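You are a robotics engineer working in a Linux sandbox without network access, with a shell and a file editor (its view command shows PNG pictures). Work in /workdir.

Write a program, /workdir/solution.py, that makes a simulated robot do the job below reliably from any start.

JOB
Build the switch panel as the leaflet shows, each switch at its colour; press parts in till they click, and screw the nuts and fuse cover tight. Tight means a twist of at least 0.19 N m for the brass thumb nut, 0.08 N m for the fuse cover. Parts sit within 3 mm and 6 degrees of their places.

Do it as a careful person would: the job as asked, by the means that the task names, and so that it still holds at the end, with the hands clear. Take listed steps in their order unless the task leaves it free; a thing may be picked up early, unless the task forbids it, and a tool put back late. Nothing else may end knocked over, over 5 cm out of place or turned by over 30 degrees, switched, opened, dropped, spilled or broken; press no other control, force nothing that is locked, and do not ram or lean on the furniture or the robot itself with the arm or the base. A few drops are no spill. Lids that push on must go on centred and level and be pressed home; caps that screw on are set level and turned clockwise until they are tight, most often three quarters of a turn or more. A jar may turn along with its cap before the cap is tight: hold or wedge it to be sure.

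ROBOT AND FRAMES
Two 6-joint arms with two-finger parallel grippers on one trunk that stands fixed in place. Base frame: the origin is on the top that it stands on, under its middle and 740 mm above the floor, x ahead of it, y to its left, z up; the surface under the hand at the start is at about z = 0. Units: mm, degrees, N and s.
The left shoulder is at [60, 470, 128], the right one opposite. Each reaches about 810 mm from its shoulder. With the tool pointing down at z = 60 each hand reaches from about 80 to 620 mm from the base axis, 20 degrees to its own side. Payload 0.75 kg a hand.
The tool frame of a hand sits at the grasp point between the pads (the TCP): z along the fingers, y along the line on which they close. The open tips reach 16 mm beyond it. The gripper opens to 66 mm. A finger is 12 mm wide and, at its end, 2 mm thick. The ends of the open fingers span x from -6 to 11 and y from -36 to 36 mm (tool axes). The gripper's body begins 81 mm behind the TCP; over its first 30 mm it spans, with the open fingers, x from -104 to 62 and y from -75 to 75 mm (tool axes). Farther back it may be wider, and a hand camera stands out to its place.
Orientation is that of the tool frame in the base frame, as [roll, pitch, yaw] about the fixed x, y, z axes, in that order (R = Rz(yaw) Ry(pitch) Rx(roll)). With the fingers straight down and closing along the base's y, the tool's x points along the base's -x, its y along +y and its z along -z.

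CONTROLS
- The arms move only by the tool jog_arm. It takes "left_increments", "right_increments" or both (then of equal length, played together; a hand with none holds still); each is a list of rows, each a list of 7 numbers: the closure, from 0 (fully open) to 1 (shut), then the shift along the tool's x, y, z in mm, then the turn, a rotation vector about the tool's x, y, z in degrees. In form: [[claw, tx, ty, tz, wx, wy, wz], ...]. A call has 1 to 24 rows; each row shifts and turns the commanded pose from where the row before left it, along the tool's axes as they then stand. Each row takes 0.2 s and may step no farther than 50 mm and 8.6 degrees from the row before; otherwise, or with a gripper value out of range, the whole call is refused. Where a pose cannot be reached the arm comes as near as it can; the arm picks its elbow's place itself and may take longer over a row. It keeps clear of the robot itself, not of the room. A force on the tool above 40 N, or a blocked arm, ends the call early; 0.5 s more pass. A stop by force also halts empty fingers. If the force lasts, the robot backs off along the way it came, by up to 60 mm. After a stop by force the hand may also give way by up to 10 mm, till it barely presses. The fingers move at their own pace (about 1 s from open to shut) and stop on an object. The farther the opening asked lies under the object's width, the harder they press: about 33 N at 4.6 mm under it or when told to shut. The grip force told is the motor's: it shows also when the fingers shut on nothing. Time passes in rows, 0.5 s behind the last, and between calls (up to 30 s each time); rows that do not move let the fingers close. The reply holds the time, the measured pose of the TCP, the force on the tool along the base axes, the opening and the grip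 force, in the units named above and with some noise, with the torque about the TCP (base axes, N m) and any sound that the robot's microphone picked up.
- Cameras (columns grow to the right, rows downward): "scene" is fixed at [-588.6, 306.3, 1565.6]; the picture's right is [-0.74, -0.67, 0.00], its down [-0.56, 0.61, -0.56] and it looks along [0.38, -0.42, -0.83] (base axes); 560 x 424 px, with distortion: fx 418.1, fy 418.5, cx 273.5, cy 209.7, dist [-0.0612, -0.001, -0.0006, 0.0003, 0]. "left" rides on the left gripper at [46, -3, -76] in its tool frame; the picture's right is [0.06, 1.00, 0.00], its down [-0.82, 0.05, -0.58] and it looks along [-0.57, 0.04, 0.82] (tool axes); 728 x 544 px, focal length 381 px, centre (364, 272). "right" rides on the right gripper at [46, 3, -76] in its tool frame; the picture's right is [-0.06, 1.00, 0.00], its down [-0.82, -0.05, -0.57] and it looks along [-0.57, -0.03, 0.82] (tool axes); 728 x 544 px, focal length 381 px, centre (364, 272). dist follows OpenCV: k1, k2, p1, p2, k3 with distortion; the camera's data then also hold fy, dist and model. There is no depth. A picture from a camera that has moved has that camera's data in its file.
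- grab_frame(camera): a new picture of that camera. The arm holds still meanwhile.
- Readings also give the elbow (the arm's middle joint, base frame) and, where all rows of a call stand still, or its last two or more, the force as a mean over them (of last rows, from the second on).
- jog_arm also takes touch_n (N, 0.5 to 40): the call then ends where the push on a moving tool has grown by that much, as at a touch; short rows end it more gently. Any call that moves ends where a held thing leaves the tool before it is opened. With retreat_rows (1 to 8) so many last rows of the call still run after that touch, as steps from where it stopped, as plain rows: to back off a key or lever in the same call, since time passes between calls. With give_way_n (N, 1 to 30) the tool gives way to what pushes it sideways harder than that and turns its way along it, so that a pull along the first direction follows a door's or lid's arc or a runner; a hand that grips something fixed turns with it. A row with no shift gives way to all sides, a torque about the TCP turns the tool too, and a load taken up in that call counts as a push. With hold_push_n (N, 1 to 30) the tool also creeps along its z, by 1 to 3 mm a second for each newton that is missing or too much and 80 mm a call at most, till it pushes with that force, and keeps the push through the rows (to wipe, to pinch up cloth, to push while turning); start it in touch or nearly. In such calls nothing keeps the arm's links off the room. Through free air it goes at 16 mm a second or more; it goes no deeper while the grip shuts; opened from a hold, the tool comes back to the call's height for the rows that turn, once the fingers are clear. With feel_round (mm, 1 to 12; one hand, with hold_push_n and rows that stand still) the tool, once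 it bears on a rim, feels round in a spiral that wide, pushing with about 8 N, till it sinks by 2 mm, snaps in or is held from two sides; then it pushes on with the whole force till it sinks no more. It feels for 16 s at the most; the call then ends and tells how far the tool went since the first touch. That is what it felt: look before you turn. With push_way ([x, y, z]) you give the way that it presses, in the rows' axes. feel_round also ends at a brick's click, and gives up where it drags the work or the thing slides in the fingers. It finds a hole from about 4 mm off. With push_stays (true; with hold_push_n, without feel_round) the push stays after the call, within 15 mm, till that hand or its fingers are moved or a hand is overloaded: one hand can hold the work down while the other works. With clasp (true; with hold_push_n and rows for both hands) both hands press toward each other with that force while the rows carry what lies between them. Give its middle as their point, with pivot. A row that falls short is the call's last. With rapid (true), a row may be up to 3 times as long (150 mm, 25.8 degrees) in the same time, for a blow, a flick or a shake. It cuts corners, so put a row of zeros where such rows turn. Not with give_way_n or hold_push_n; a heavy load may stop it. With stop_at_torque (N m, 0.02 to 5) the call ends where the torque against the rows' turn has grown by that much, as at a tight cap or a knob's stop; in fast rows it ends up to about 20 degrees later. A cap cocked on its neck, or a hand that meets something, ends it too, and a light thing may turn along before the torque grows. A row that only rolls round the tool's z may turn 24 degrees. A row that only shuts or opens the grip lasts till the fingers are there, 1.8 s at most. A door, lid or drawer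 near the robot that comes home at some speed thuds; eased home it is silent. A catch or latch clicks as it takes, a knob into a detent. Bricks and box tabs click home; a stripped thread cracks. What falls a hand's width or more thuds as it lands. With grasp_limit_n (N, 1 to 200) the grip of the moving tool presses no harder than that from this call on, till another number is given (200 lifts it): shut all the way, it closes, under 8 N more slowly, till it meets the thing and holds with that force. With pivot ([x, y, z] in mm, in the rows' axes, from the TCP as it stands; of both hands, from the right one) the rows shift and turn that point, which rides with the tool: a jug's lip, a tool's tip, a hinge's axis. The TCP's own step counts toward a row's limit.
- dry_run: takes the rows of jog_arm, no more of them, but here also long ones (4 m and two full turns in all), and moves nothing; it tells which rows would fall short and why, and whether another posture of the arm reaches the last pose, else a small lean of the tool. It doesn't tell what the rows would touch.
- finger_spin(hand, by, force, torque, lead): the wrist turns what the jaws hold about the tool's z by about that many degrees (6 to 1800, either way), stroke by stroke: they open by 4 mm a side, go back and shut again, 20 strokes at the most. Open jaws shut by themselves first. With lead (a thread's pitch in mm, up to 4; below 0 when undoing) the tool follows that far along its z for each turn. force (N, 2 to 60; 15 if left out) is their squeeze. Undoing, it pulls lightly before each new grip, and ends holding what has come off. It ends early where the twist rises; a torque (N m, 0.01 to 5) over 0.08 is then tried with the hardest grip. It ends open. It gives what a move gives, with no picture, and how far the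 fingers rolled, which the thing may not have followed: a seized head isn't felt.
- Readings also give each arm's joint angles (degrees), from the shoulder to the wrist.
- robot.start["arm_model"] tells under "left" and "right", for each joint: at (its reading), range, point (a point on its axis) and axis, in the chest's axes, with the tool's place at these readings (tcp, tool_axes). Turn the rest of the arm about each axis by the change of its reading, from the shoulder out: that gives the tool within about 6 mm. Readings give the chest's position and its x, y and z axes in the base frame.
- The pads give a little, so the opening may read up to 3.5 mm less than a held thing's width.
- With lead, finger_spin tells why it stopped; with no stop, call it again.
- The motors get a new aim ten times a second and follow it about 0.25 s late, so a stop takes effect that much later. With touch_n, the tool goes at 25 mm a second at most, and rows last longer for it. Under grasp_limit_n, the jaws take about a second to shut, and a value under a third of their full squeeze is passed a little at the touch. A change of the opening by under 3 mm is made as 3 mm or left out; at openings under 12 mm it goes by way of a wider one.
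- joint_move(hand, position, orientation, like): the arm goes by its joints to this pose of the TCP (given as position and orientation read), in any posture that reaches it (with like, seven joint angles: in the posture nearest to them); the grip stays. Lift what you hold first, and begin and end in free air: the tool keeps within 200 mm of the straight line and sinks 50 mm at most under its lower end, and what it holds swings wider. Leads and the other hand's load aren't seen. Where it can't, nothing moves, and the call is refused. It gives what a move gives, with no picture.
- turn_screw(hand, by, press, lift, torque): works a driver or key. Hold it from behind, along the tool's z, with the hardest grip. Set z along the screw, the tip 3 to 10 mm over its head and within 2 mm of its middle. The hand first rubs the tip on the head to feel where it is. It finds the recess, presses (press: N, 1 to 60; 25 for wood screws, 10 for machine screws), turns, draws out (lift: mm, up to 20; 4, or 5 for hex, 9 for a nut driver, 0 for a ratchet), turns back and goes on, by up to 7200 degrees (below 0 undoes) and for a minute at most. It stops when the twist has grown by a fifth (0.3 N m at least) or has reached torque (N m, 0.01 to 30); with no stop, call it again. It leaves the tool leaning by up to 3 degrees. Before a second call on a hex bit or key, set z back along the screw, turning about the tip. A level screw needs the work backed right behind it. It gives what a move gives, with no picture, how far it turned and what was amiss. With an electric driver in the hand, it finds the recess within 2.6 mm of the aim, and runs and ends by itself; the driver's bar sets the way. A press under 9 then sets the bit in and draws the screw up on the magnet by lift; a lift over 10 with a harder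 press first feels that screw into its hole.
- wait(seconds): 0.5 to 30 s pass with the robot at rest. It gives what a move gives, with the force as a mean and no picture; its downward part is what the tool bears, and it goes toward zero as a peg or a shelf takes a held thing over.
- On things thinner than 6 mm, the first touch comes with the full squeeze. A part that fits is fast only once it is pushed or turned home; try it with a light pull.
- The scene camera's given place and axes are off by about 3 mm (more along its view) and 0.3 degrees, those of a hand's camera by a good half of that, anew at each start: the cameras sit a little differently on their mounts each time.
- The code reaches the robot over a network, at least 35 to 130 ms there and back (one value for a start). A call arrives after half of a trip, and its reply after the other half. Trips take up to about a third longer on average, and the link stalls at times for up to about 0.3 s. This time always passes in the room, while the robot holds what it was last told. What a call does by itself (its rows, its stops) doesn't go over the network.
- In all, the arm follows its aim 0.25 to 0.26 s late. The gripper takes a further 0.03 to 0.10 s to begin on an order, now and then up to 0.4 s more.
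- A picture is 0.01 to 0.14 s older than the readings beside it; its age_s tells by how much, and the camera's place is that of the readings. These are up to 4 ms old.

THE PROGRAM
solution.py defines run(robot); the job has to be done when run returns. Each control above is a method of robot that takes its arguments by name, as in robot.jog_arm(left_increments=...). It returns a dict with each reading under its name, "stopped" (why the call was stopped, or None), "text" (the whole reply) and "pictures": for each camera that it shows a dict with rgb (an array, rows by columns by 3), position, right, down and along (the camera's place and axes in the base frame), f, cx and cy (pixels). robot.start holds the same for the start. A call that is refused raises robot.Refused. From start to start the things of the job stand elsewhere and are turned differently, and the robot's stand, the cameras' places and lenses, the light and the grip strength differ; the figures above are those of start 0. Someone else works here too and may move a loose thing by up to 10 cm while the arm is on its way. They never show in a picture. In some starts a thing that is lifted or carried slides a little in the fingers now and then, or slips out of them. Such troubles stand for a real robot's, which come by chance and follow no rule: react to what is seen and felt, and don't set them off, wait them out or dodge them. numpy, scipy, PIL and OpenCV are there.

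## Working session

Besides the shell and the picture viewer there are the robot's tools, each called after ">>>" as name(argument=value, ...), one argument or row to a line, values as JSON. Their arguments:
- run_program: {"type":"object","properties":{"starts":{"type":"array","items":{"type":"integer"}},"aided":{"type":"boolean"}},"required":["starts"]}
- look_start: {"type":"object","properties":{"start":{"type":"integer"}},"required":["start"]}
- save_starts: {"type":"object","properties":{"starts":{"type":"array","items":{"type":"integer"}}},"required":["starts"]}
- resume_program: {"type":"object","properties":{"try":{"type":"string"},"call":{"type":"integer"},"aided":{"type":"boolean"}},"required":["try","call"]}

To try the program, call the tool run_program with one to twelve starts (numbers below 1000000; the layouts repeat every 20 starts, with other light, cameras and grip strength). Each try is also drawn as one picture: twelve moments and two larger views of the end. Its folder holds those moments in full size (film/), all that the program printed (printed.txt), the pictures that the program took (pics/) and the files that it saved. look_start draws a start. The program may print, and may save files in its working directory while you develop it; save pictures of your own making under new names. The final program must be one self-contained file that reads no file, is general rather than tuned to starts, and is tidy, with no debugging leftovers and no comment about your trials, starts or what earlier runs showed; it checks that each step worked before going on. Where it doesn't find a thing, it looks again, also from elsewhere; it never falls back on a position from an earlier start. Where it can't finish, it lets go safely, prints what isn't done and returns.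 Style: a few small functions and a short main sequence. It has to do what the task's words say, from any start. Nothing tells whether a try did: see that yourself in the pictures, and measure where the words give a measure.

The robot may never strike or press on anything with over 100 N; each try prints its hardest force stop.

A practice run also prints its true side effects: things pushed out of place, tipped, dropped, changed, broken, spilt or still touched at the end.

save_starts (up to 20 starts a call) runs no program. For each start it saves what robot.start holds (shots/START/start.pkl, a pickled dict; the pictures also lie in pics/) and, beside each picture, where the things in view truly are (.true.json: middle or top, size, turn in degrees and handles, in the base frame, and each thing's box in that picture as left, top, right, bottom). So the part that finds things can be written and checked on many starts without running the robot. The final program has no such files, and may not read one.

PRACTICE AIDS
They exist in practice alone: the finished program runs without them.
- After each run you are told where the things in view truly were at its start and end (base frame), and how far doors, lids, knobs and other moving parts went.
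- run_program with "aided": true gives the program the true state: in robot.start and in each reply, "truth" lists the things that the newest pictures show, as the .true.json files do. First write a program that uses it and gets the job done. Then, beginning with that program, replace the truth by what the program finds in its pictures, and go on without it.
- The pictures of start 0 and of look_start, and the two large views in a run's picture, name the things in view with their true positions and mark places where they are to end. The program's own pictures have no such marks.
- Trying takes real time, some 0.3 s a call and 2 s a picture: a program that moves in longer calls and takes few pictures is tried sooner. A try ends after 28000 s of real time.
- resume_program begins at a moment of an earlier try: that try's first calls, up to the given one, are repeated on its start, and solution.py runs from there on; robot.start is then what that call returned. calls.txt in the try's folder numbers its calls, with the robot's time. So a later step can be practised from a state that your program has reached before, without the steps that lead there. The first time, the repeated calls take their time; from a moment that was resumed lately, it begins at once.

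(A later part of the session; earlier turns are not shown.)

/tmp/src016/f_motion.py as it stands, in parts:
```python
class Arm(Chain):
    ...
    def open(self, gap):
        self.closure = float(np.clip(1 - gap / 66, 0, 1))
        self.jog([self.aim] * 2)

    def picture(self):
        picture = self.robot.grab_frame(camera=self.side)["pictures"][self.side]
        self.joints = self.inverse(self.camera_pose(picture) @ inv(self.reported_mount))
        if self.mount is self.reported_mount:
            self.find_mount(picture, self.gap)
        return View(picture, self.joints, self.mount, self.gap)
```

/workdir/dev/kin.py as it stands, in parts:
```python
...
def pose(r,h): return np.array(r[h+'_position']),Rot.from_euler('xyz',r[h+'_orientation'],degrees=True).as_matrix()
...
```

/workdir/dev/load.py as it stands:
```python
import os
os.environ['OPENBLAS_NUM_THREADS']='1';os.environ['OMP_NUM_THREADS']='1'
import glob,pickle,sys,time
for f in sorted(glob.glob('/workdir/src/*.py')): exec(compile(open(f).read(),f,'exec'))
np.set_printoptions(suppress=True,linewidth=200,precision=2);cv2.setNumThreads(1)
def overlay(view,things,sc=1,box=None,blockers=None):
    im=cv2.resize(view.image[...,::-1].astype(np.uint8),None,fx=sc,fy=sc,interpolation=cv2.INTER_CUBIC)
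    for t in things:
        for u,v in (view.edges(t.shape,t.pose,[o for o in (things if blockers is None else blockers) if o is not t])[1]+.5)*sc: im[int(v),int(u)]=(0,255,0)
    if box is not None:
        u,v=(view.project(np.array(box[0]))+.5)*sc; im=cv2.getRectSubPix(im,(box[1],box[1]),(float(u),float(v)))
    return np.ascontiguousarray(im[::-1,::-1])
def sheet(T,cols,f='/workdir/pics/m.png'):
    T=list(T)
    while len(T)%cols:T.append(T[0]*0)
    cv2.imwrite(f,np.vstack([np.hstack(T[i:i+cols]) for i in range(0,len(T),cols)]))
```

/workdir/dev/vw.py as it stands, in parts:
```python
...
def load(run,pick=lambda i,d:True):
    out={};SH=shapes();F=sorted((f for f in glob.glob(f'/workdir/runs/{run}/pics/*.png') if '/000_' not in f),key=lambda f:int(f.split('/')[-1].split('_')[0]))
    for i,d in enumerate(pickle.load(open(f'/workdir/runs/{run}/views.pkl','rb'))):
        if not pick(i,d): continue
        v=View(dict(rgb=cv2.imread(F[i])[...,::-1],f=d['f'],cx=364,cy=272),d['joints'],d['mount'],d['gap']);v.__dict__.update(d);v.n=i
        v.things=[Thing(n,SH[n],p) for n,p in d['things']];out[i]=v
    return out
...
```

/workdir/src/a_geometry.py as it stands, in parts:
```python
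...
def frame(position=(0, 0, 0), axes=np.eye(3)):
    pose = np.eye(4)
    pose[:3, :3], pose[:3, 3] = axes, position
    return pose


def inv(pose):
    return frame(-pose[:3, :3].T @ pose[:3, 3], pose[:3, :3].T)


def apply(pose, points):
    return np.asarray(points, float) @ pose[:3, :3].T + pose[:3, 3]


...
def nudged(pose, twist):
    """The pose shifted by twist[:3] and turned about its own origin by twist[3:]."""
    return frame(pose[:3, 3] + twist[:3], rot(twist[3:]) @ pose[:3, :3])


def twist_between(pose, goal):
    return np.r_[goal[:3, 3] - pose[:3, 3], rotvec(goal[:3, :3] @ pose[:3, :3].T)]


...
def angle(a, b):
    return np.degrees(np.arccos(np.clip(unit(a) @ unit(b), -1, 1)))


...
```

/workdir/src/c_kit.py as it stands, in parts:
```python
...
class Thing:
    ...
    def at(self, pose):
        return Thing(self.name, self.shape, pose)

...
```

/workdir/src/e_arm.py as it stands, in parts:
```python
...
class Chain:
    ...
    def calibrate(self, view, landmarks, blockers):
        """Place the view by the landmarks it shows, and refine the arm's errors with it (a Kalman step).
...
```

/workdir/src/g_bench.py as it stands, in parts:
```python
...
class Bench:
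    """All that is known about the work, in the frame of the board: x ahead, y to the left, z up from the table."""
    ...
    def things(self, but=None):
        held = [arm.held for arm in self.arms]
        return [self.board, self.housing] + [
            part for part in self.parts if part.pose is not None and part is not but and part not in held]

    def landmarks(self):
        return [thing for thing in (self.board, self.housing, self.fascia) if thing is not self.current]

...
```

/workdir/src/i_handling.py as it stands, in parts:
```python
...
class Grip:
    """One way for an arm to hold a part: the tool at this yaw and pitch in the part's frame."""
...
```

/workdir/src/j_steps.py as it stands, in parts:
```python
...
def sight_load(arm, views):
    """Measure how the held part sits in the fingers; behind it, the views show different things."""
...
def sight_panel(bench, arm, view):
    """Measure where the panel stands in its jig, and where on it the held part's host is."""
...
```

>>> run_program(
  starts=[112,113,114,115,116,117,118,119,120,121,122,123],
  aided=false,
)

```text
start 112: the program ran to its end; ended at 1924 s after 1130 calls; force stops 0; side effects: none; picture: runs/021_start112/film.png
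truly, at the start (base frame, mm): led driver middle [242.0, 109.0, 22.0], turned 96.0 degrees; dimmer unit middle [382.0, 140.0, 41.0], turned -166.0 degrees; plywood fascia middle [420.0, -40.0, 37.0], turned -90.0 degrees; fuse middle [260.0, -308.0, 35.0], turned -90.0 degrees; terminal block middle [490.0, -34.0, 21.0], turned 137.0 degrees; brass thumb nut middle [218.0, -280.0, 22.0], turned 166.0 degrees; brass thumb nut middle [215.0, -120.0, 22.0], turned 95.0 degrees; red snap-in switch middle [310.0, 175.0, 31.0], turned -90.0 degrees; green snap-in switch middle [310.0, 275.0, 31.0], turned -90.0 degrees; blue snap-in switch middle [310.0, 225.0, 31.0], turned -90.0 degrees; round outlet middle [260.0, -255.0, 33.0], turned -90.0 degrees; dimmer knob middle [363.0, -413.0, 13.0], turned -23.0 degrees; fuse cover middle [294.0, -398.0, 25.0], turned 8.0 degrees; panel housing middle [305.0, -40.0, 42.0], turned -90.0 degrees; switch panel board middle [370.0, -40.0, 19.0], turned -90.0 degrees; switch panel leaflet middle [664.0, -90.0, 133.0], turned -94.0 degrees
truly, at the end (base frame, mm): dimmer unit middle [306.0, -45.0, 47.0], turned -90.0 degrees; plywood fascia middle [305.0, -40.0, 53.0], turned -90.0 degrees; terminal block middle [305.0, -104.0, 27.0], turned 90.0 degrees; brass thumb nut middle [305.0, -171.0, 65.0], turned -164.0 degrees; brass thumb nut middle [306.0, 91.0, 65.0], turned 85.0 degrees; red snap-in switch middle [306.0, 56.0, 51.0], turned -126.0 degrees; green snap-in switch middle [305.0, 24.0, 51.0], turned -136.0 degrees; blue snap-in switch middle [305.0, -8.0, 51.0], turned -136.0 degrees; round outlet middle [305.0, -82.0, 53.0], turned -59.0 degrees; dimmer knob middle [306.0, -45.0, 68.0], turned 130.0 degrees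; fuse cover middle [305.0, -126.0, 69.0], turned 51.0 degrees
left nut: twist 0.28 N m
right nut: twist 0.26 N m
fuse cover: twist 0.19 N m
The panel is built.

start 113: the program ran to its end; ended at 1866 s after 1096 calls; force stops 0; side effects: none; picture: runs/021_start113/film.png
truly, at the start (base frame, mm): led driver middle [204.0, 219.0, 20.0], turned 135.0 degrees; dimmer unit middle [430.0, 419.0, 41.0], turned -59.0 degrees; plywood fascia middle [420.0, 60.0, 37.0], turned -90.0 degrees; fuse middle [260.0, -208.0, 35.0], turned -90.0 degrees; terminal block middle [498.0, -157.0, 21.0], turned -52.0 degrees; brass thumb nut middle [212.0, 5.0, 22.0], turned -120.0 degrees; brass thumb nut middle [340.0, -313.0, 7.0], turned -148.0 degrees; red snap-in switch middle [310.0, 275.0, 31.0], turned -90.0 degrees; green snap-in switch middle [310.0, 375.0, 31.0], turned -90.0 degrees; blue snap-in switch middle [310.0, 325.0, 31.0], turned -90.0 degrees; round outlet middle [260.0, -155.0, 33.0], turned -90.0 degrees; dimmer knob middle [238.0, -248.0, 23.0], turned -151.0 degrees; fuse cover middle [444.0, -299.0, 25.0], turned -80.0 degrees; panel housing middle [305.0, 60.0, 42.0], turned -90.0 degrees; switch panel board middle [370.0, 60.0, 19.0], turned -90.0 degrees; switch panel leaflet middle [675.0, 101.0, 133.0], turned -88.0 degrees
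truly, at the end (base frame, mm): dimmer unit middle [304.0, 56.0, 47.0], turned -90.0 degrees; plywood fascia middle [304.0, 60.0, 53.0], turned -90.0 degrees; terminal block middle [305.0, -4.0, 27.0], turned -91.0 degrees; brass thumb nut middle [306.0, 191.0, 65.0], turned -106.0 degrees; brass thumb nut middle [304.0, -71.0, 65.0], turned 165.0 degrees; red snap-in switch middle [305.0, 156.0, 51.0], turned -135.0 degrees; green snap-in switch middle [305.0, 124.0, 51.0], turned -136.0 degrees; blue snap-in switch middle [305.0, 92.0, 51.0], turned -148.0 degrees; dimmer knob middle [304.0, 56.0, 68.0], turned -120.0 degrees; fuse cover middle [304.0, -26.0, 69.0], turned -86.0 degrees
left nut: twist 0.28 N m
right nut: twist 0.27 N m
fuse cover: twist 0.18 N m
The panel is built.

start 114: the program ran to its end; ended at 2268 s after 1251 calls; force stops 0; side effects: none; picture: runs/021_start114/film.png
truly, at the start (base frame, mm): led driver middle [444.0, 333.0, 22.0], turned 151.0 degrees; dimmer unit middle [269.0, 393.0, 33.0], turned 157.0 degrees; plywood fascia middle [420.0, 10.0, 37.0], turned -90.0 degrees; fuse middle [260.0, -258.0, 35.0], turned -90.0 degrees; terminal block middle [198.0, -89.0, 12.0], turned -4.0 degrees; brass thumb nut middle [303.0, -240.0, 22.0], turned -4.0 degrees; brass thumb nut middle [401.0, -297.0, 22.0], turned -135.0 degrees; red snap-in switch middle [310.0, 225.0, 31.0], turned -90.0 degrees; green snap-in switch middle [310.0, 325.0, 31.0], turned -90.0 degrees; blue snap-in switch middle [310.0, 275.0, 31.0], turned -90.0 degrees; round outlet middle [260.0, -205.0, 33.0], turned -90.0 degrees; dimmer knob middle [386.0, -234.0, 23.0], turned 14.0 degrees; fuse cover middle [213.0, -234.0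, 25.0], turned -109.0 degrees; panel housing middle [305.0, 10.0, 42.0], turned -90.0 degrees; switch panel board middle [370.0, 10.0, 19.0], turned -90.0 degrees; switch panel leaflet middle [661.0, 18.0, 133.0], turned -88.0 degrees
truly, at the end (base frame, mm): dimmer unit middle [304.0, 6.0, 47.0], turned 90.0 degrees; plywood fascia middle [305.0, 9.0, 53.0], turned -90.0 degrees; terminal block middle [304.0, -54.0, 27.0], turned 90.0 degrees; brass thumb nut middle [305.0, 141.0, 65.0], turned -136.0 degrees; brass thumb nut middle [304.0, -121.0, 65.0], turned -123.0 degrees; red snap-in switch middle [305.0, 105.0, 51.0], turned -120.0 degrees; green snap-in switch middle [305.0, 73.0, 51.0], turned -139.0 degrees; blue snap-in switch middle [305.0, 41.0, 51.0], turned -135.0 degrees; round outlet middle [305.0, -33.0, 53.0], turned -72.0 degrees; dimmer knob middle [304.0, 6.0, 68.0], turned 59.0 degrees; fuse cover middle [305.0, -77.0, 69.0], turned -79.0 degrees
left nut: the left arm stopped: stopped in row 14 (left hand): the held thing left the tool; the commanded pose is now the measured one
left nut: twist 0.26 N m
right nut: twist 0.26 N m
fuse cover: twist 0.14 N m
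The panel is built.

start 115: the program ran to its end; ended at 2068 s after 1192 calls; force stops 0; side effects: none; picture: runs/021_start115/film.png
truly, at the start (base frame, mm): led driver middle [352.0, 281.0, 22.0], turned -95.0 degrees; dimmer unit middle [143.0, 246.0, 41.0], turned -160.0 degrees; plywood fascia middle [320.0, 10.0, 37.0], turned -90.0 degrees; terminal block middle [389.0, 30.0, 21.0], turned -81.0 degrees; brass thumb nut middle [413.0, -213.0, 22.0], turned 3.0 degrees; brass thumb nut middle [405.0, -275.0, 22.0], turned 2.0 degrees; red snap-in switch middle [210.0, 225.0, 31.0], turned -90.0 degrees; green snap-in switch middle [210.0, 325.0, 31.0], turned -90.0 degrees; blue snap-in switch middle [210.0, 275.0, 31.0], turned -90.0 degrees; round outlet middle [160.0, -205.0, 33.0], turned -90.0 degrees; dimmer knob middle [225.0, -308.0, 23.0], turned -5.0 degrees; fuse cover middle [357.0, -211.0, 25.0], turned 161.0 degrees; switch panel board middle [270.0, 10.0, 19.0], turned -90.0 degrees; panel housing middle [205.0, 10.0, 42.0], turned -90.0 degrees; switch panel leaflet middle [566.0, -47.0, 133.0], turned -91.0 degrees
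truly, at the end (base frame, mm): dimmer unit middle [206.0, 5.0, 47.0], turned -90.0 degrees; plywood fascia middle [205.0, 9.0, 53.0], turned -90.0 degrees; terminal block middle [205.0, -55.0, 27.0], turned 90.0 degrees; brass thumb nut middle [205.0, 140.0, 65.0], turned 0.0 degrees; brass thumb nut middle [204.0, -122.0, 65.0], turned -29.0 degrees; red snap-in switch middle [205.0, 105.0, 51.0], turned -122.0 degrees; green snap-in switch middle [205.0, 73.0, 51.0], turned -134.0 degrees; blue snap-in switch middle [205.0, 41.0, 51.0], turned -135.0 degrees; round outlet middle [205.0, -33.0, 53.0], turned -76.0 degrees; dimmer knob middle [206.0, 5.0, 68.0], turned 26.0 degrees; fuse cover middle [205.0, -77.0, 69.0], turned -180.0 degrees
left nut: twist 0.25 N m
right nut: twist 0.27 N m
fuse cover: twist 0.15 N m
The panel is built.

start 116: the program ran to its end; ended at 2034 s after 1155 calls; force stops 0; side effects: none; picture: runs/021_start116/film.png
truly, at the start (base frame, mm): led driver middle [461.0, 298.0, 22.0], turned 171.0 degrees; dimmer unit middle [223.0, 30.0, 41.0], turned -139.0 degrees; plywood fascia middle [420.0, -40.0, 37.0], turned -90.0 degrees; fuse middle [260.0, -308.0, 35.0], turned -90.0 degrees; terminal block middle [496.0, 60.0, 21.0], turned -177.0 degrees; brass thumb nut middle [238.0, -350.0, 22.0], turned -157.0 degrees; brass thumb nut middle [355.0, -390.0, 22.0], turned 21.0 degrees; red snap-in switch middle [310.0, 175.0, 31.0], turned -90.0 degrees; green snap-in switch middle [310.0, 275.0, 31.0], turned -90.0 degrees; blue snap-in switch middle [310.0, 225.0, 31.0], turned -90.0 degrees; round outlet middle [260.0, -255.0, 33.0], turned -90.0 degrees; dimmer knob middle [288.0, -355.0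, 23.0], turned 154.0 degrees; fuse cover middle [224.0, -87.0, 25.0], turned 40.0 degrees; panel housing middle [305.0, -40.0, 42.0], turned -90.0 degrees; switch panel board middle [370.0, -40.0, 19.0], turned -90.0 degrees; switch panel leaflet middle [666.0, 25.0, 133.0], turned -86.0 degrees
truly, at the end (base frame, mm): dimmer unit middle [305.0, -43.0, 47.0], turned 90.0 degrees; plywood fascia middle [305.0, -39.0, 53.0], turned -90.0 degrees; terminal block middle [305.0, -103.0, 27.0], turned -90.0 degrees; brass thumb nut middle [306.0, 92.0, 65.0], turned 96.0 degrees; brass thumb nut middle [304.0, -170.0, 65.0], turned 33.0 degrees; red snap-in switch middle [305.0, 57.0, 51.0], turned -122.0 degrees; green snap-in switch middle [305.0, 25.0, 51.0], turned -135.0 degrees; blue snap-in switch middle [305.0, -7.0, 51.0], turned -135.0 degrees; round outlet middle [305.0, -81.0, 53.0], turned -58.0 degrees; dimmer knob middle [305.0, -43.0, 68.0], turned -164.0 degrees; fuse cover middle [304.0, -125.0, 69.0], turned 11.0 degrees
left nut: twist 0.26 N m
right nut: twist 0.27 N m
fuse cover: twist 0.15 N m
The panel is built.

start 117: the program ran to its end; ended at 2060 s after 1160 calls; force stops 0; side effects: none; picture: runs/021_start117/film.png
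truly, at the start (base frame, mm): led driver middle [174.0, 249.0, 22.0], turned -46.0 degrees; dimmer unit middle [429.0, 271.0, 41.0], turned 43.0 degrees; plywood fascia middle [370.0, -40.0, 37.0], turned -90.0 degrees; terminal block middle [334.0, -327.0, 21.0], turned -12.0 degrees; brass thumb nut middle [462.0, -224.0, 22.0], turned 49.0 degrees; brass thumb nut middle [433.0, -129.0, 22.0], turned -165.0 degrees; green snap-in switch middle [260.0, 275.0, 31.0], turned -90.0 degrees; round outlet middle [210.0, -255.0, 33.0], turned -90.0 degrees; dimmer knob middle [339.0, -420.0, 12.0], turned 179.0 degrees; fuse cover middle [107.0, -86.0, 11.0], turned -26.0 degrees; panel housing middle [255.0, -40.0, 42.0], turned -90.0 degrees; switch panel board middle [320.0, -40.0, 19.0], turned -90.0 degrees; switch panel leaflet middle [615.0, -19.0, 133.0], turned -84.0 degrees
truly, at the end (base frame, mm): dimmer unit middle [255.0, -45.0, 47.0], turned 90.0 degrees; plywood fascia middle [255.0, -40.0, 53.0], turned -90.0 degrees; terminal block middle [254.0, -105.0, 27.0], turned -90.0 degrees; brass thumb nut middle [254.0, -172.0, 65.0], turned -59.0 degrees; brass thumb nut middle [255.0, 90.0, 65.0], turned 174.0 degrees; red snap-in switch middle [255.0, 56.0, 51.0], turned -127.0 degrees; green snap-in switch middle [255.0, 24.0, 51.0], turned -134.0 degrees; blue snap-in switch middle [255.0, -8.0, 51.0], turned -135.0 degrees; round outlet middle [255.0, -82.0, 53.0], turned -59.0 degrees; dimmer knob middle [255.0, -45.0, 68.0], turned -180.0 degrees; fuse cover middle [255.0, -126.0, 69.0], turned 47.0 degrees
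left nut: twist 0.26 N m
right nut: twist 0.28 N m
fuse cover: twist 0.15 N m
The panel is built.

start 118: the program ran to its end; ended at 2002 s after 1153 calls; force stops 0; side effects: none; picture: runs/021_start118/film.png
truly, at the start (base frame, mm): led driver middle [385.0, 262.0, 22.0], turned 177.0 degrees; dimmer unit middle [160.0, 340.0, 41.0], turned 164.0 degrees; plywood fascia middle [320.0, 10.0, 37.0], turned -90.0 degrees; terminal block middle [116.0, -263.0, 21.0], turned 36.0 degrees; brass thumb nut middle [395.0, -213.0, 22.0], turned 93.0 degrees; red snap-in switch middle [210.0, 225.0, 31.0], turned -90.0 degrees; green snap-in switch middle [210.0, 325.0, 31.0], turned -90.0 degrees; blue snap-in switch middle [210.0, 275.0, 31.0], turned -90.0 degrees; round outlet middle [160.0, -205.0, 33.0], turned -90.0 degrees; dimmer knob middle [120.0, -125.0, 23.0], turned -173.0 degrees; fuse cover middle [378.0, -75.0, 25.0], turned 178.0 degrees; switch panel board middle [270.0, 10.0, 19.0], turned -90.0 degrees; panel housing middle [205.0, 10.0, 42.0], turned -90.0 degrees; switch panel leaflet middle [573.0, 86.0, 133.0], turned -87.0 degrees
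truly, at the end (base frame, mm): plywood fascia middle [204.0, 9.0, 53.0], turned -90.0 degrees; fuse middle [204.0, -77.0, 58.0], turned -76.0 degrees; terminal block middle [205.0, -55.0, 27.0], turned -90.0 degrees; brass thumb nut middle [205.0, 140.0, 65.0], turned -18.0 degrees; brass thumb nut middle [204.0, -122.0, 65.0], turned 94.0 degrees; round outlet middle [204.0, -33.0, 53.0], turned -77.0 degrees; dimmer knob middle [204.0, 5.0, 68.0], turned 173.0 degrees; fuse cover middle [204.0, -77.0, 69.0], turned -167.0 degrees
left nut: twist 0.26 N m
right nut: twist 0.26 N m
fuse cover: twist 0.17 N m
The panel is built.

start 119: the program ran to its end; ended at 2178 s after 1237 calls; force stops 0; side effects: none; picture: runs/021_start119/film.png
truly, at the start (base frame, mm): led driver middle [364.0, 265.0, 22.0], turned -62.0 degrees; plywood fascia middle [420.0, 60.0, 37.0], turned -90.0 degrees; terminal block middle [319.0, -291.0, 21.0], turned -54.0 degrees; brass thumb nut middle [200.0, -55.0, 9.0], turned 83.0 degrees; brass thumb nut middle [222.0, -273.0, 22.0], turned 84.0 degrees; red snap-in switch middle [310.0, 275.0, 31.0], turned -90.0 degrees; green snap-in switch middle [310.0, 375.0, 31.0], turned -90.0 degrees; blue snap-in switch middle [310.0, 325.0, 31.0], turned -90.0 degrees; round outlet middle [260.0, -155.0, 33.0], turned -90.0 degrees; dimmer knob middle [461.0, -215.0, 23.0], turned 38.0 degrees; fuse cover middle [500.0, -38.0, 25.0], turned 62.0 degrees; panel housing middle [305.0, 60.0, 42.0], turned -90.0 degrees; switch panel board middle [370.0, 60.0, 19.0], turned -90.0 degrees; switch panel leaflet middle [648.0, 46.0, 133.0], turned -88.0 degrees
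truly, at the end (base frame, mm): dimmer unit middle [304.0, 56.0, 47.0], turned -90.0 degrees; plywood fascia middle [304.0, 59.0, 53.0], turned -90.0 degrees; terminal block middle [305.0, -4.0, 27.0], turned -90.0 degrees; brass thumb nut middle [306.0, 191.0, 65.0], turned 13.0 degrees; brass thumb nut middle [304.0, -71.0, 65.0], turned 67.0 degrees; red snap-in switch middle [305.0, 155.0, 51.0], turned -136.0 degrees; green snap-in switch middle [305.0, 123.0, 51.0], turned -135.0 degrees; blue snap-in switch middle [305.0, 91.0, 51.0], turned -145.0 degrees; round outlet middle [304.0, 17.0, 53.0], turned -74.0 degrees; dimmer knob middle [304.0, 56.0, 68.0], turned 87.0 degrees; fuse cover middle [304.0, -27.0, 69.0], turned 92.0 degrees
terminal block: it has moved
terminal block: there is no way to take it
left nut: twist 0.28 N m
right nut: twist 0.25 N m
fuse cover: twist 0.15 N m
The panel is built.

start 120: the program ran to its end; ended at 1966 s after 1100 calls; force stops 0; side effects: none; picture: runs/021_start120/film.png
truly, at the start (base frame, mm): led driver middle [214.0, 345.0, 22.0], turned 113.0 degrees; dimmer unit middle [459.0, 340.0, 41.0], turned 36.0 degrees; plywood fascia middle [420.0, 10.0, 37.0], turned -90.0 degrees; fuse middle [260.0, -258.0, 35.0], turned -90.0 degrees; terminal block middle [510.0, -266.0, 21.0], turned 86.0 degrees; brass thumb nut middle [478.0, -138.0, 22.0], turned -167.0 degrees; brass thumb nut middle [256.0, -319.0, 22.0], turned 83.0 degrees; red snap-in switch middle [310.0, 225.0, 31.0], turned -90.0 degrees; green snap-in switch middle [310.0, 325.0, 31.0], turned -90.0 degrees; blue snap-in switch middle [310.0, 275.0, 31.0], turned -90.0 degrees; round outlet middle [260.0,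 -205.0, 33.0], turned -90.0 degrees; fuse cover middle [348.0, -337.0, 25.0], turned 17.0 degrees; panel housing middle [305.0, 10.0, 42.0], turned -90.0 degrees; switch panel board middle [370.0, 10.0, 19.0], turned -90.0 degrees; switch panel leaflet middle [652.0, 15.0, 133.0], turned -89.0 degrees
truly, at the end (base frame, mm): plywood fascia middle [305.0, 9.0, 53.0], turned -90.0 degrees; fuse middle [305.0, -77.0, 58.0], turned -76.0 degrees; brass thumb nut middle [304.0, -122.0, 65.0], turned 84.0 degrees; round outlet middle [305.0, -33.0, 53.0], turned -60.0 degrees; dimmer knob middle [305.0, 5.0, 68.0], turned -103.0 degrees; fuse cover middle [305.0, -77.0, 69.0], turned 46.0 degrees
terminal block: it has moved
left nut: twist 0.27 N m
right nut: twist 0.26 N m
fuse cover: twist 0.15 N m
The panel is built.

start 121: the program ran to its end; ended at 2208 s after 1209 calls; force stops 0; side effects: none; picture: runs/021_start121/film.png
truly, at the start (base frame, mm): led driver middle [103.0, 137.0, 19.0], turned 131.0 degrees; dimmer unit middle [91.0, 271.0, 34.0], turned -55.0 degrees; plywood fascia middle [320.0, 10.0, 37.0], turned -90.0 degrees; terminal block middle [365.0, -183.0, 21.0], turned -105.0 degrees; brass thumb nut middle [403.0, -232.0, 22.0], turned -101.0 degrees; round outlet middle [160.0, -205.0, 33.0], turned -90.0 degrees; dimmer knob middle [72.0, -190.0, 8.0], turned -115.0 degrees; fuse cover middle [257.0, -216.0, 25.0], turned -178.0 degrees; switch panel board middle [270.0, 10.0, 19.0], turned -90.0 degrees; panel housing middle [205.0, 10.0, 42.0], turned -90.0 degrees; switch panel leaflet middle [568.0, 75.0, 133.0], turned -90.0 degrees
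truly, at the end (base frame, mm): plywood fascia middle [205.0, 9.0, 53.0], turned -90.0 degrees; fuse middle [205.0, -77.0, 58.0], turned -72.0 degrees; brass thumb nut middle [206.0, 140.0, 65.0], turned -84.0 degrees; round outlet middle [205.0, -33.0, 53.0], turned -74.0 degrees; dimmer knob middle [205.0, 5.0, 68.0], turned 30.0 degrees; fuse cover middle [205.0, -77.0, 69.0], turned -148.0 degrees
left nut: twist 0.26 N m
right nut: twist 0.26 N m
fuse cover: twist 0.16 N m
The panel is built.

start 122: the program ran to its end; ended at 1912 s after 1130 calls; force stops 0; side effects: none; picture: runs/021_start122/film.png
truly, at the start (base frame, mm): led driver middle [462.0, 271.0, 22.0], turned 5.0 degrees; dimmer unit middle [437.0, 43.0, 41.0], turned 62.0 degrees; plywood fascia middle [370.0, 10.0, 37.0], turned -90.0 degrees; terminal block middle [304.0, -256.0, 21.0], turned -118.0 degrees; brass thumb nut middle [174.0, 61.0, 22.0], turned 29.0 degrees; brass thumb nut middle [454.0, -129.0, 22.0], turned -60.0 degrees; red snap-in switch middle [260.0, 225.0, 31.0], turned -90.0 degrees; green snap-in switch middle [260.0, 325.0, 31.0], turned -90.0 degrees; blue snap-in switch middle [260.0, 275.0, 31.0], turned -90.0 degrees; round outlet middle [210.0, -205.0, 33.0], turned -90.0 degrees; dimmer knob middle [425.0, -187.0, 23.0], turned -96.0 degrees; fuse cover middle [386.0, -385.0, 11.0], turned 143.0 degrees; panel housing middle [255.0, 10.0, 42.0], turned -90.0 degrees; switch panel board middle [320.0, 10.0, 19.0], turned -90.0 degrees; switch panel leaflet middle [620.0, 6.0, 133.0], turned -91.0 degrees
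truly, at the end (base frame, mm): dimmer unit middle [254.0, 6.0, 47.0], turned 90.0 degrees; plywood fascia middle [255.0, 9.0, 53.0], turned -90.0 degrees; terminal block middle [255.0, -55.0, 27.0], turned -90.0 degrees; brass thumb nut middle [255.0, 140.0, 65.0], turned 44.0 degrees; red snap-in switch middle [255.0, 105.0, 51.0], turned -123.0 degrees; green snap-in switch middle [255.0, 73.0, 51.0], turned -120.0 degrees; blue snap-in switch middle [255.0, 41.0, 51.0], turned -135.0 degrees; round outlet middle [254.0, -33.0, 53.0], turned -75.0 degrees; dimmer knob middle [254.0, 6.0, 68.0], turned -66.0 degrees
left nut: twist 0.29 N m
right nut: twist 0.26 N m
fuse cover: twist 0.17 N m
The panel is built.

start 123: the program ran to its end; ended at 2109 s after 1095 calls; force stops 0; side effects: none; picture: runs/021_start123/film.png
truly, at the start (base frame, mm): led driver middle [197.0, 355.0, 22.0], turned 36.0 degrees; dimmer unit middle [437.0, 31.0, 41.0], turned -97.0 degrees; plywood fascia middle [370.0, 10.0, 37.0], turned -90.0 degrees; terminal block middle [290.0, -342.0, 21.0], turned -21.0 degrees; brass thumb nut middle [391.0, -319.0, 22.0], turned 7.0 degrees; brass thumb nut middle [441.0, -320.0, 22.0], turned 83.0 degrees; red snap-in switch middle [260.0, 225.0, 31.0], turned -90.0 degrees; green snap-in switch middle [260.0, 325.0, 31.0], turned -90.0 degrees; blue snap-in switch middle [260.0, 275.0, 31.0], turned -90.0 degrees; round outlet middle [210.0, -205.0, 33.0], turned -90.0 degrees; dimmer knob middle [129.0, -121.0, 8.0], turned -135.0 degrees; fuse cover middle [408.0, -177.0, 25.0], turned -18.0 degrees; panel housing middle [255.0, 10.0, 42.0], turned -90.0 degrees; switch panel board middle [320.0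, 10.0, 19.0], turned -90.0 degrees; switch panel leaflet middle [603.0, 18.0, 133.0], turned -94.0 degrees
truly, at the end (base frame, mm): led driver middle [256.0, 79.0, 28.0], turned 90.0 degrees; dimmer unit middle [256.0, 5.0, 47.0], turned -90.0 degrees; plywood fascia middle [256.0, 10.0, 53.0], turned -90.0 degrees; fuse middle [210.0, -258.0, 35.0], turned -90.0 degrees; brass thumb nut middle [255.0, 140.0, 65.0], turned -34.0 degrees; brass thumb nut middle [256.0, -122.0, 65.0], turned 65.0 degrees; red snap-in switch middle [256.0, 106.0, 51.0], turned -121.0 degrees; green snap-in switch middle [258.0, 69.0, 67.0], turned -172.0 degrees; blue snap-in switch middle [260.0, 275.0, 31.0], turned -90.0 degrees; round outlet middle [210.0, -205.0, 33.0], turned -90.0 degrees; dimmer knob middle [129.0, -121.0, 8.0], turned -135.0 degrees; fuse cover middle [408.0, -177.0, 25.0], turned -18.0 degrees
left nut: the left arm stopped: stopped in row 7 (left hand): the held thing left the tool; the commanded pose is now the measured one
left nut: twist 0.26 N m
right nut: twist 0.28 N m
green switch: it does not go in
Stopped: the green switch is not to be seen. Not done: green switch, blue switch, knob, outlet, fuse, fuse cover
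```

```bash
cd /workdir; ls runs/021_start123 runs/021_start123/film; ls runs/021_start123/pics/*.png | wc -l; ls runs/021_start123/pics/*.png | sed 's/.*\///' | tr '\n' ' ' | cut -c1100-2400; echo; tail -150 runs/021_start123/calls.txt | head -5; wc -l runs/021_start123/calls.txt
```

```text
runs/021_start123:
calls.txt
film
film.png
pics
printed.txt
solution.py

runs/021_start123/film:
00_0s.png
01_54s.png
02_100s.png
03_214s.png
04_339s.png
05_479s.png
06_733s.png
07_961s.png
08_1189s.png
09_1472s.png
10_1722s.png
11_2109s.png
205
_right.png 1137_right.png 1139_right.png 1141_right.png 1143_right.png 1145_right.png 1147_right.png 1150_right.png 1156_left.png 123_right.png 127_right.png 151_right.png 154_right.png 158_right.png 164_left.png 167_left.png 175_left.png 182_left.png 184_left.png 187_left.png 215_left.png 219_left.png 223_left.png 227_left.png 231_left.png 234_left.png 242_left.png 244_left.png 248_left.png 269_left.png 272_left.png 276_left.png 278_left.png 281_left.png 288_left.png 304_left.png 306_left.png 309_left.png 327_left.png 329_left.png 334_right.png 336_right.png 339_right.png 348_right.png 357_right.png 375_right.png 377_right.png 385_left.png 388_left.png 401_left.png 403_left.png 405_left.png 408_left.png 411_left.png 414_left.png 417_left.png 429_left.png 431_left.png 435_left.png 455_left.png 457_left.png 552_left.png 555_left.png 559_right.png 561_right.png 566_right.png 569_right.png 574_right.png 576_right.png 580_right.png 593_right.png 596_right.png 683_right.png 686_right.png 690_left.png 693_left.png 696_left.png 701_left.png 710_left.png 712_left.png 714_left.png 733_left.png 736_left.png 760_left.png 762_left.png 765_left.png 767_left.png 770_left.png 782_left.png 791_left.png 793_left.png 795_left.png 809_left.png 811_left.png 813_left.png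 828_left.png 830_left.png 832_

946 1674.8 s grab_frame
947 1682.6 s jog_arm
948 1684.4 s jog_arm
949 1689.8 s jog_arm
950 1691.4 s jog_arm
1095 runs/021_start123/calls.txt
```

View /workdir/runs/021_start123/film.png

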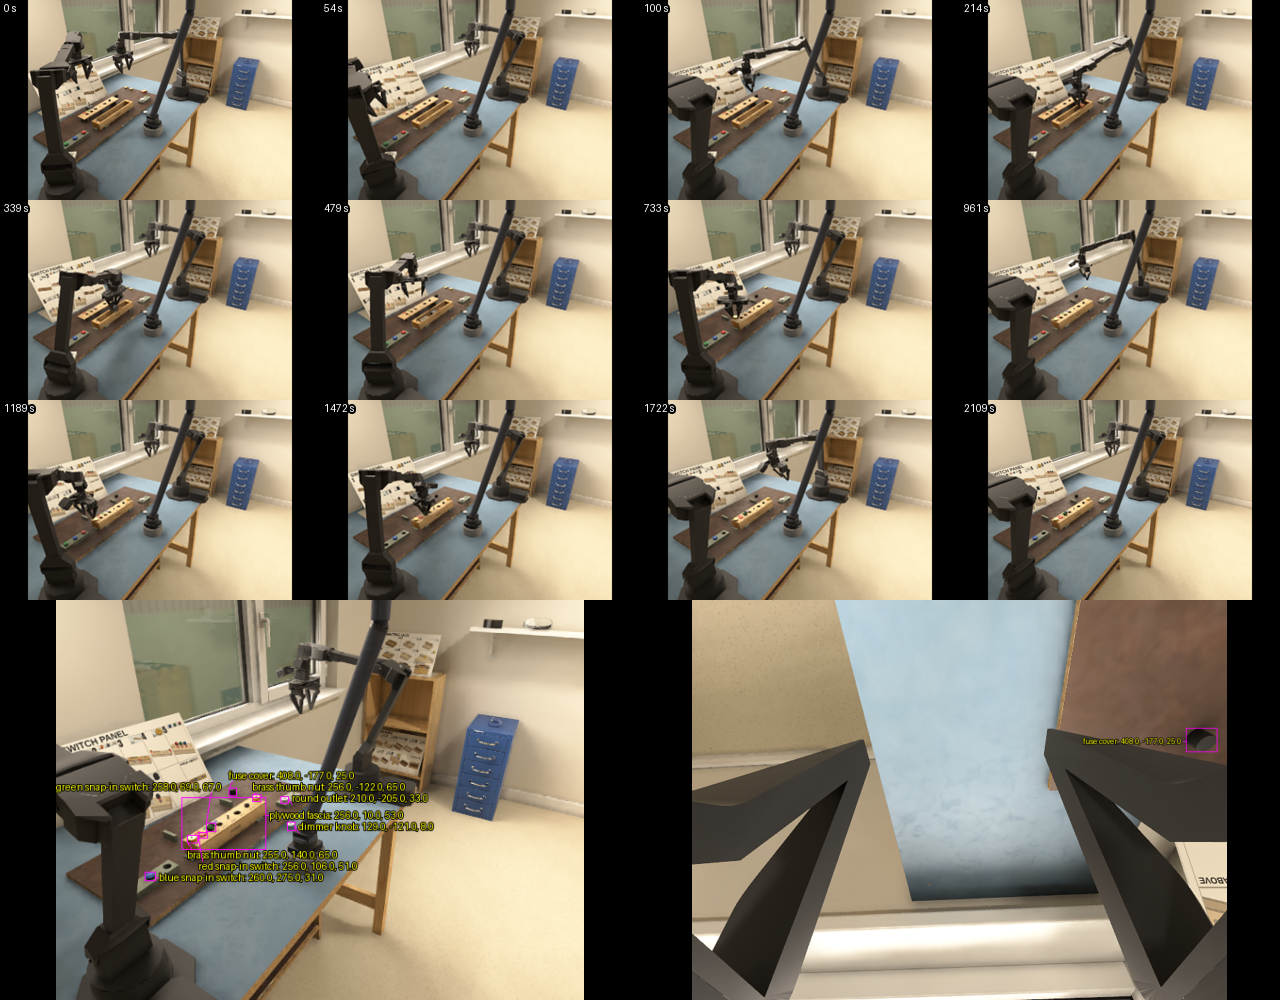

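```bash
cd /workdir; mkdir -p keep/123; cp runs/021_start123/pics/{7,8,9}??_*.* runs/021_start123/pics/10[0-3]?_* keep/123/; ls keep/123/*.png | sed 's/.*\///;s/_\(.\).*/\1/' | sort -n | tr '\n' ' '; cat > dev/mp.py <<'E'
# mp.py DIR cols scale crop(0/1) n n n : montage of raw pictures
import sys,cv2,glob,numpy as np
d,cols,sc,crop=sys.argv[1],int(sys.argv[2]),float(sys.argv[3]),int(sys.argv[4]);T=[]
for n in sys.argv[5:]:
    im=cv2.imread(glob.glob(f'{d}/{int(n):03d}_*.png')[0])
    if crop: im=im[200:460,234:494]
    im=np.ascontiguousarray(cv2.resize(im,None,fx=sc,fy=sc,interpolation=cv2.INTER_AREA)[::-1,::-1]);cv2.putText(im,n,(3,14),0,.5,(0,255,255),1);T.append(im)
while len(T)%cols:T.append(T[0]*0)
cv2.imwrite('/workdir/pics/m.png',np.vstack([np.hstack(T[i:i+cols]) for i in range(0,len(T),cols)]))
E
python dev/mp.py keep/123 5 1 1 $(ls keep/123/*.png | sed 's/.*\///;s/_.*//' | sort -n | awk '$1>=760' | head -20)
```

```text
701l 710l 712l 714l 733l 736l 760l 762l 765l 767l 770l 782l 791l 793l 795l 809l 811l 813l 828l 830l 832l 845l 848l 851l 854l 861l 863l 867l 888l 890l 892l 906l 908l 910l 932l 943l 946l 950l 952l 959l 962l 964l 966l 970l 984l 988l 991l 993l 995l 997l 999l 1001l 1003l 1005l 1010r 1012r 1014r 1016r 1018r 1020r 1022r 1025r 1027r 1029r 1032r 1038l 
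```

View /workdir/pics/m.png

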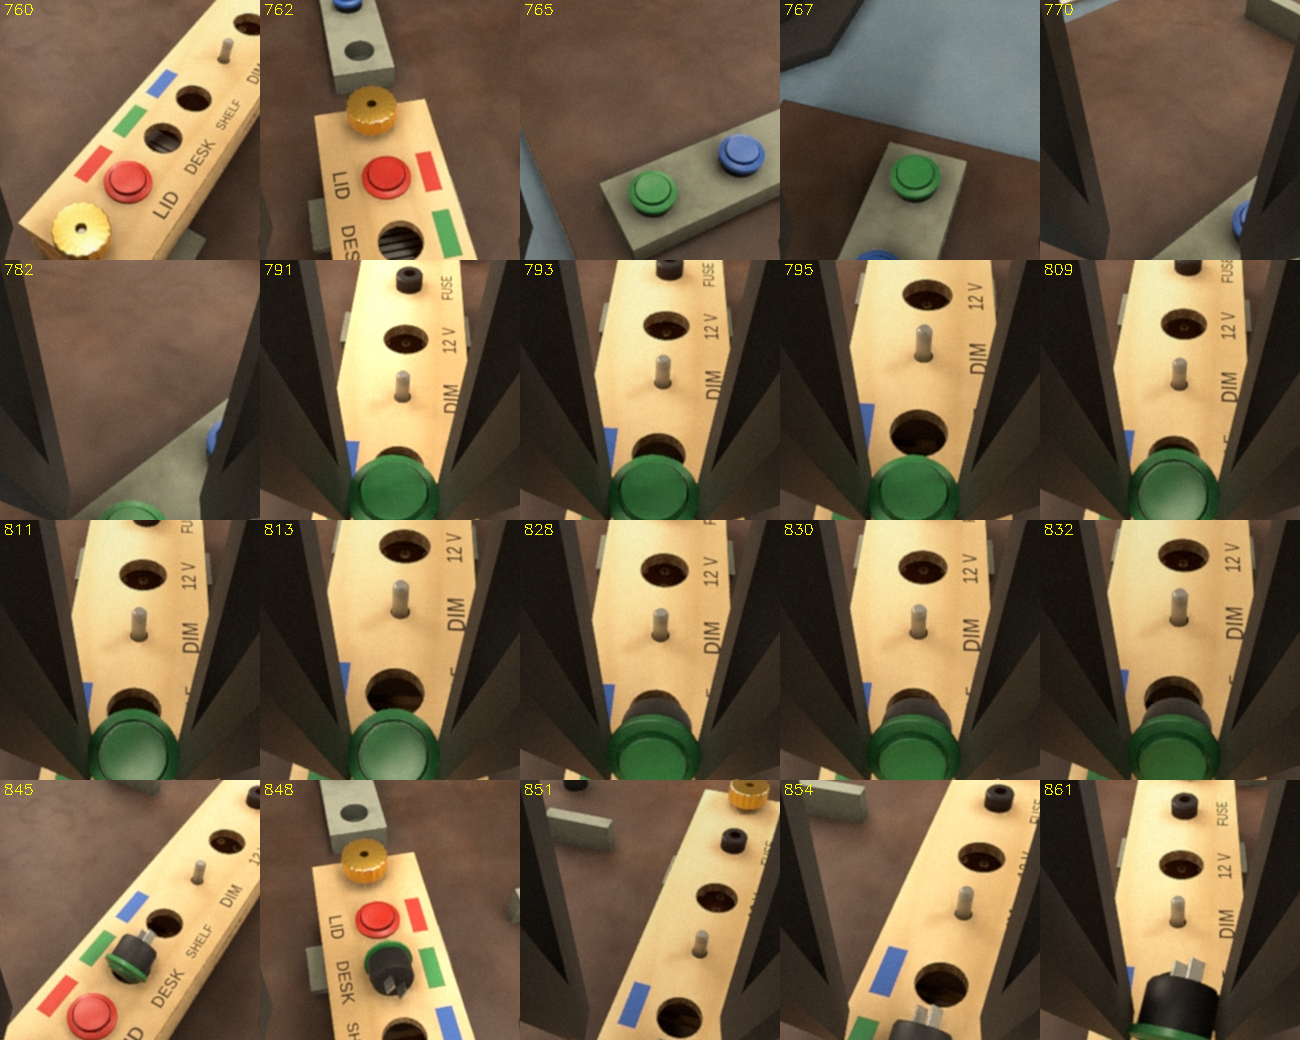

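>>> save_starts(
  starts=[123],
)

```text
shots/123: start.pkl, pics/000_scene.true.json, pics/000_right.true.json, pics/000_left.true.json
```

```bash
cd /workdir; cp runs/021_start123/pics/0[0-4]?_left.* keep/123/; cat keep/123/795_left.json; echo; sed -n '735,800p' runs/021_start123/calls.txt | awk '{printf "%s:%s%s ",$1,$2,substr($4,1,1)}'; echo; for r in runs/020* runs/019*; do ./lg ${r#runs/} | sed -n '/== red switch/,/== knob/p' | grep "picked\|FEEL\|lined" | awk -v r=${r: -3} 'BEGIN{printf r" "} /picked/{printf "| p%s,%s,%s ",$5,$7,$9} /FEEL/{printf "F%s%s,%s,%s ",substr($2,1,1),$3,$4,$5} END{print ""}'; done
```

```text
{"position": [261.9, 121.2, 167.6], "right": [0.9978, 0.0105, -0.0644], "down": [0.043, -0.8499, 0.5253], "along": [-0.0492, -0.5269, -0.8485], "f": 381.4, "cx": 364.0, "cy": 272.0, "age_s": 0.017}
735:1336.3j 736:1336.4g 737:1337.9j 738:1338.0g 739:1339.9j 740:1340.0g 741:1341.5j 742:1342.3j 743:1343.1j 744:1344.2j 745:1345.6j 746:1349.8j 747:1351.0j 748:1355.3j 749:1356.5j 750:1360.7j 751:1364.9j 752:1366.3j 753:1367.9j 754:1368.0g 755:1369.2j 756:1369.3g 757:1371.3j 758:1371.4g 759:1373.1j 760:1374.1j 761:1375.1j 762:1376.1j 763:1377.3j 764:1381.5j 765:1382.7j 766:1386.9j 767:1391.1j 768:1392.7j 769:1397.2j 770:1398.5j 771:1400.1j 772:1400.2g 773:1401.5j 774:1401.5g 775:1403.5j 776:1403.5g 777:1404.9j 778:1405.7j 779:1406.9j 780:1408.1j 781:1409.7j 782:1413.9j 783:1415.3j 784:1416.5j 785:1418.2j 786:1419.7j 787:1421.3j 788:1424.5j 789:1424.6g 790:1430.2j 791:1431.0j 792:1431.1g 793:1437.8j 794:1439.2j 795:1439.3g 796:1440.9j 797:1441.7j 798:1441.8g 799:1443.5j 800:1444.3j 
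100 | p[0.3,-0.5,-0.1 | p[0.3,1.6,-0. | p[-1.4,-2.3,-0.5 
101 | p[-0.3,0.4,-0. | p[2.2,1.8,0.6 | p[-1.7,-2.1,-0.5 
102 | p[-0.2,-1.5,0. | p[1.4,1.6,0.5 | p[-0.4,-0.2,0.4 FT[0.3,0.4,8.3 
103 | p[-2.3,-1.8,-0.9 | p[0.5,2.,0.4 | p[-0.3,-1.9,-0.1 
104 | p[-0.2,-1.5,-0. | p[0.7,-1.7,0.4 | p[-0.5,-2.2,-0.1 
105 | p[0.6,2.1,0.1 | p[-0.5,0.6,-0.1 FT[0.4,0.5,6.7 | p[-0.2,-0.5,-0.3 
106 | p[0.3,1.6,-0.1 | p[-1.7,-0.5,-0.6 | p[-0.5,-1.6,-0.3 FT[-0.5,-1.1,8.5 | p[-1.,-0.7,0.4 
107 | p[1.2,-1.3,0.3 | p[1.9,0.3,0.3 | p[-0.2,0.8,0.2 
108 | p[0.9,0.3,0.3 | p[-0.3,-0.6,-0. | p[0.9,1.2,0.5 
109 | p[0.7,-1.2,0.3 | p[-0.4,0.3,-0.1 | p[0.5,-1.4,-0.1 
110 | p[0.1,-1.,0.1 | p[-0.1,0.9,0.1 | p[0.3,-0.1,0.1 
111 | p[0.8,-0.8,0.1 | p[-0.2,-1.6,-0.2 | p[-0.8,-2.,-0.6 
t52 | p[-0.9,1.2,-0.3 FT[-0.9,-1.,5.5 | p[-0.3,-2.,-0.3 FT[0.2,0.3,6.4 | p[-0.5,-1.4,-0.3 FT[-0.1,-1.7,6.9 
t61 | p[-1.2,-2.3,-0.5 | p[0.2,1.2,0.4 | p[0.7,1.7,0. 
t64 | p[0.1,1.1,0.1 | p[0.1,-1.3,-0.1 FT[0.7,1.1,5.9 | p[0.,-2.,-0.1 
t65 | p[0.2,-0.9,0.1 | p[0.,-0.9,-0.1 | p[1.1,0.8,0.4 
t66 | p[0.4,-2.3,-0.2 | p[-1.1,-1.,-0.1 | p[-1.8,-1.6,-0.7 
t67 | p[-2.,-0.4,-0.6 | p[-0.9,0.7,0.2 | p[0.5,0.9,0.4 
t68 
t70 | p[-0.3,0.6,0.1 | p[1.7,1.2,0.8 | p[0.1,1.3,0.3 
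t73 | p[0.2,-0.5,-0.1 | p[-0.1,-1.3,-0.1 | p[0.2,-0.8,-0.2 
t75 | p[-0.4,-2.5,-0. | p[-0.5,-1.1,-0.4 | p[-1.,-1.3,-0.4 
t76 | p[0.4,-1.7,0.3 | p[-0.5,-1.9,-0.1 | p[-0.5,-1.8,-0.2 
t79 | p[0.2,-1.4,-0.2 | p[0.7,-1.6,-0.1 | p[0.4,-1.3,-0.2 FT[0.4,-1.2,7.6 
```

```bash
cd /workdir; cat > dev/t_123.py <<'E'
exec(open('/workdir/dev/load.py').read());import json
class R: start=pickle.load(open('/workdir/shots/123/start.pkl','rb'))
B=Bench(R);A=B.arms[0];P={p.name:p for p in B.parts}
def pic(n):
    f=glob.glob(f'/workdir/keep/123/{n:03d}_left.png')[0];d=json.load(open(f[:-3]+'json'));d['rgb']=cv2.imread(f)[...,::-1];return d
def view(n,gap=66):
    A.gap=gap;R.grab_frame=lambda camera:{'pictures':{'left':pic(n)}};return A.picture()
if os.path.exists('/tmp/a123.pkl'): A.errors,A.mount,A.doubt=pickle.load(open('/tmp/a123.pkl','rb'))
else:
    V=[view(int(f.split('/')[-1][:3])) for f in sorted(glob.glob('/workdir/keep/123/0*left.png'))[1:]]
    for v in V: A.calibrate(v,B.landmarks(),B.things())
    A.doubt=np.diag(np.r_[[0.5]*12,[0.25]*3,[0.06]*3]);print([round(A.calibrate(v,B.landmarks(),B.things()).quality,2) for v in V*2])
    pickle.dump((A.errors,A.mount,A.doubt),open('/tmp/a123.pkl','wb'))
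print(A.errors,twist_between(A.reported_mount,A.mount))
for p in B.parts[:7]: p.pose=p.seat;p.fitted=True
G=P['green switch'];G.pose=frame((-60,315,19));P['blue switch'].pose=frame((-60,265,19));B.current=G
def look(n,gap=66):
    v=view(n,gap);f=A.calibrate(v,B.landmarks(),B.things()+([A.held.at(A.pose@A.hold)] if A.held else []));print(n,'q %.2f'%f.quality,f.count,f.twist);return v
if __name__=='__main__':
    for n in(760,762,765,767): look(n)
    look(770,35);look(782,35);g=Grip(A,G,0,0);A.held,A.width=G,22.9
    V=[];T=[]
    for n in(791,793,795,809,811,813,828,830,832):
        if not V: view(n,21.5);A.hold=inv(Grip(A,G,0,round(angle(A.pose[:3,2],-Z)/10)*10*np.sign(A.pose[2,0])).pose);print(A.pose)
        V.append(look(n,21.5));v=V[-1]
        if n not in(791,809,828): print('  load',sight_load(A,V[-2:]));sight_panel(B,A,v)
        H=v.camera@inv(nudged(A.mount,A.errors[12:]))@A.hold
        print('   foot',apply(inv(G.seat)@H,(0,0,7)),'model',apply(inv(G.seat)@A.pose@A.hold,(0,0,7)),'tilt',angle(H[:3,2],Z))
        T.append(overlay(v,[G.at(H),B.fascia,P['dimmer']],2,(apply(H,(0,-10,10)),400)))
    sheet(T[1:3]+T[4:6]+T[7:9],3)
E
python dev/t_123.py
```

```text
[np.float64(0.8), np.float64(0.79), np.float64(0.81), np.float64(0.81), np.float64(0.79), np.float64(0.86), np.float64(0.83), np.float64(0.79), np.float64(0.78), np.float64(0.8), np.float64(0.79), np.float64(0.81), np.float64(0.81), np.float64(0.79), np.float64(0.86), np.float64(0.83), np.float64(0.79), np.float64(0.78)]
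[-333.26  -10.48   -2.24    0.29    0.27   -0.84   -0.08   -0.31   -0.17   -2.37   -1.7     4.34    0.24   -0.21    0.27   -0.11   -0.06    0.03] [ 0.21  0.17  1.83 -0.   -0.    0.  ]
760 q 0.71 1305 [ 0.58 -0.21  0.1   0.01  0.03 -0.04]
762 q 0.84 903 [-0.01  0.03  0.13 -0.12  0.08  0.  ]
765 q 0.80 655 [-0.1   0.35  0.32 -0.01  0.03 -0.04]
767 q 0.91 406 [ 0.16 -0.11 -0.   -0.02 -0.03  0.01]
770 q 0.74 424 [ 0.12 -0.04 -0.16 -0.02 -0.07  0.03]
782 q 0.79 311 [ 0.13 -0.05  0.04 -0.04  0.   -0.01]
[[  0.     1.    -0.01 -64.31]
 [  1.    -0.     0.01  61.96]
 [  0.01  -0.01  -1.   108.04]
 [  0.     0.     0.     1.  ]]
791 q 0.79 677 [ 0.07  0.07  0.01 -0.07 -0.01 -0.16]
   foot [ 0.57  1.28 43.49] model [ 0.53  1.24 43.54] tilt 0.7093581797155192
793 q 0.79 652 [-0.02  0.26 -0.12 -0.03 -0.03 -0.12]
  load 2.6060715280443216
   foot [ 0.32  0.58 36.51] model [ 0.27  0.74 36.42] tilt 2.720937531605762
795 q 0.82 628 [-0.12 -0.05  0.   -0.05 -0.02 -0.07]
  load 0.2669681656505376
   foot [ 0.14  0.65 25.2 ] model [ 0.04  0.54 25.22] tilt 0.7330764664378767
809 q 0.78 672 [ 0.41 -0.24  0.14 -0.03  0.07 -0.08]
   foot [-1.22  0.57 42.4 ] model [-1.08  0.34 42.54] tilt 0.23319763852905626
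811 q 0.80 648 [ 0.4  -0.04  0.1  -0.01  0.03 -0.07]
  load 2.2624304713677557
   foot [-1.03  0.76 35.58] model [-0.82  0.73 35.68] tilt 3.124567802898636
813 q 0.80 613 [ 0.32 -0.09  0.09 -0.   -0.   -0.07]
  load 0.34268895673013605
   foot [-0.96  0.05 25.31] model [-0.74 -0.01 25.4 ] tilt 1.2097027488223542
828 q 0.80 703 [ 0.15 -0.19 -0.09 -0.03  0.08  0.01]
   foot [-0.46  0.09 40.87] model [-0.47 -0.12 40.81] tilt 0.2756243120072006
830 q 0.81 663 [ 0.2  -0.16 -0.22 -0.01  0.03  0.04]
  load 3.8841887189625686
   foot [-1.11  1.25 34.14] model [-0.98  1.11 33.95] tilt 1.954141203767513
832 q 0.80 620 [ 0.19 -0.3   0.03 -0.01 -0.01  0.02]
  load 0.35689246963914345
   foot [-1.16  0.24 23.34] model [-0.97 -0.01 23.37] tilt 0.8500291551184271
```

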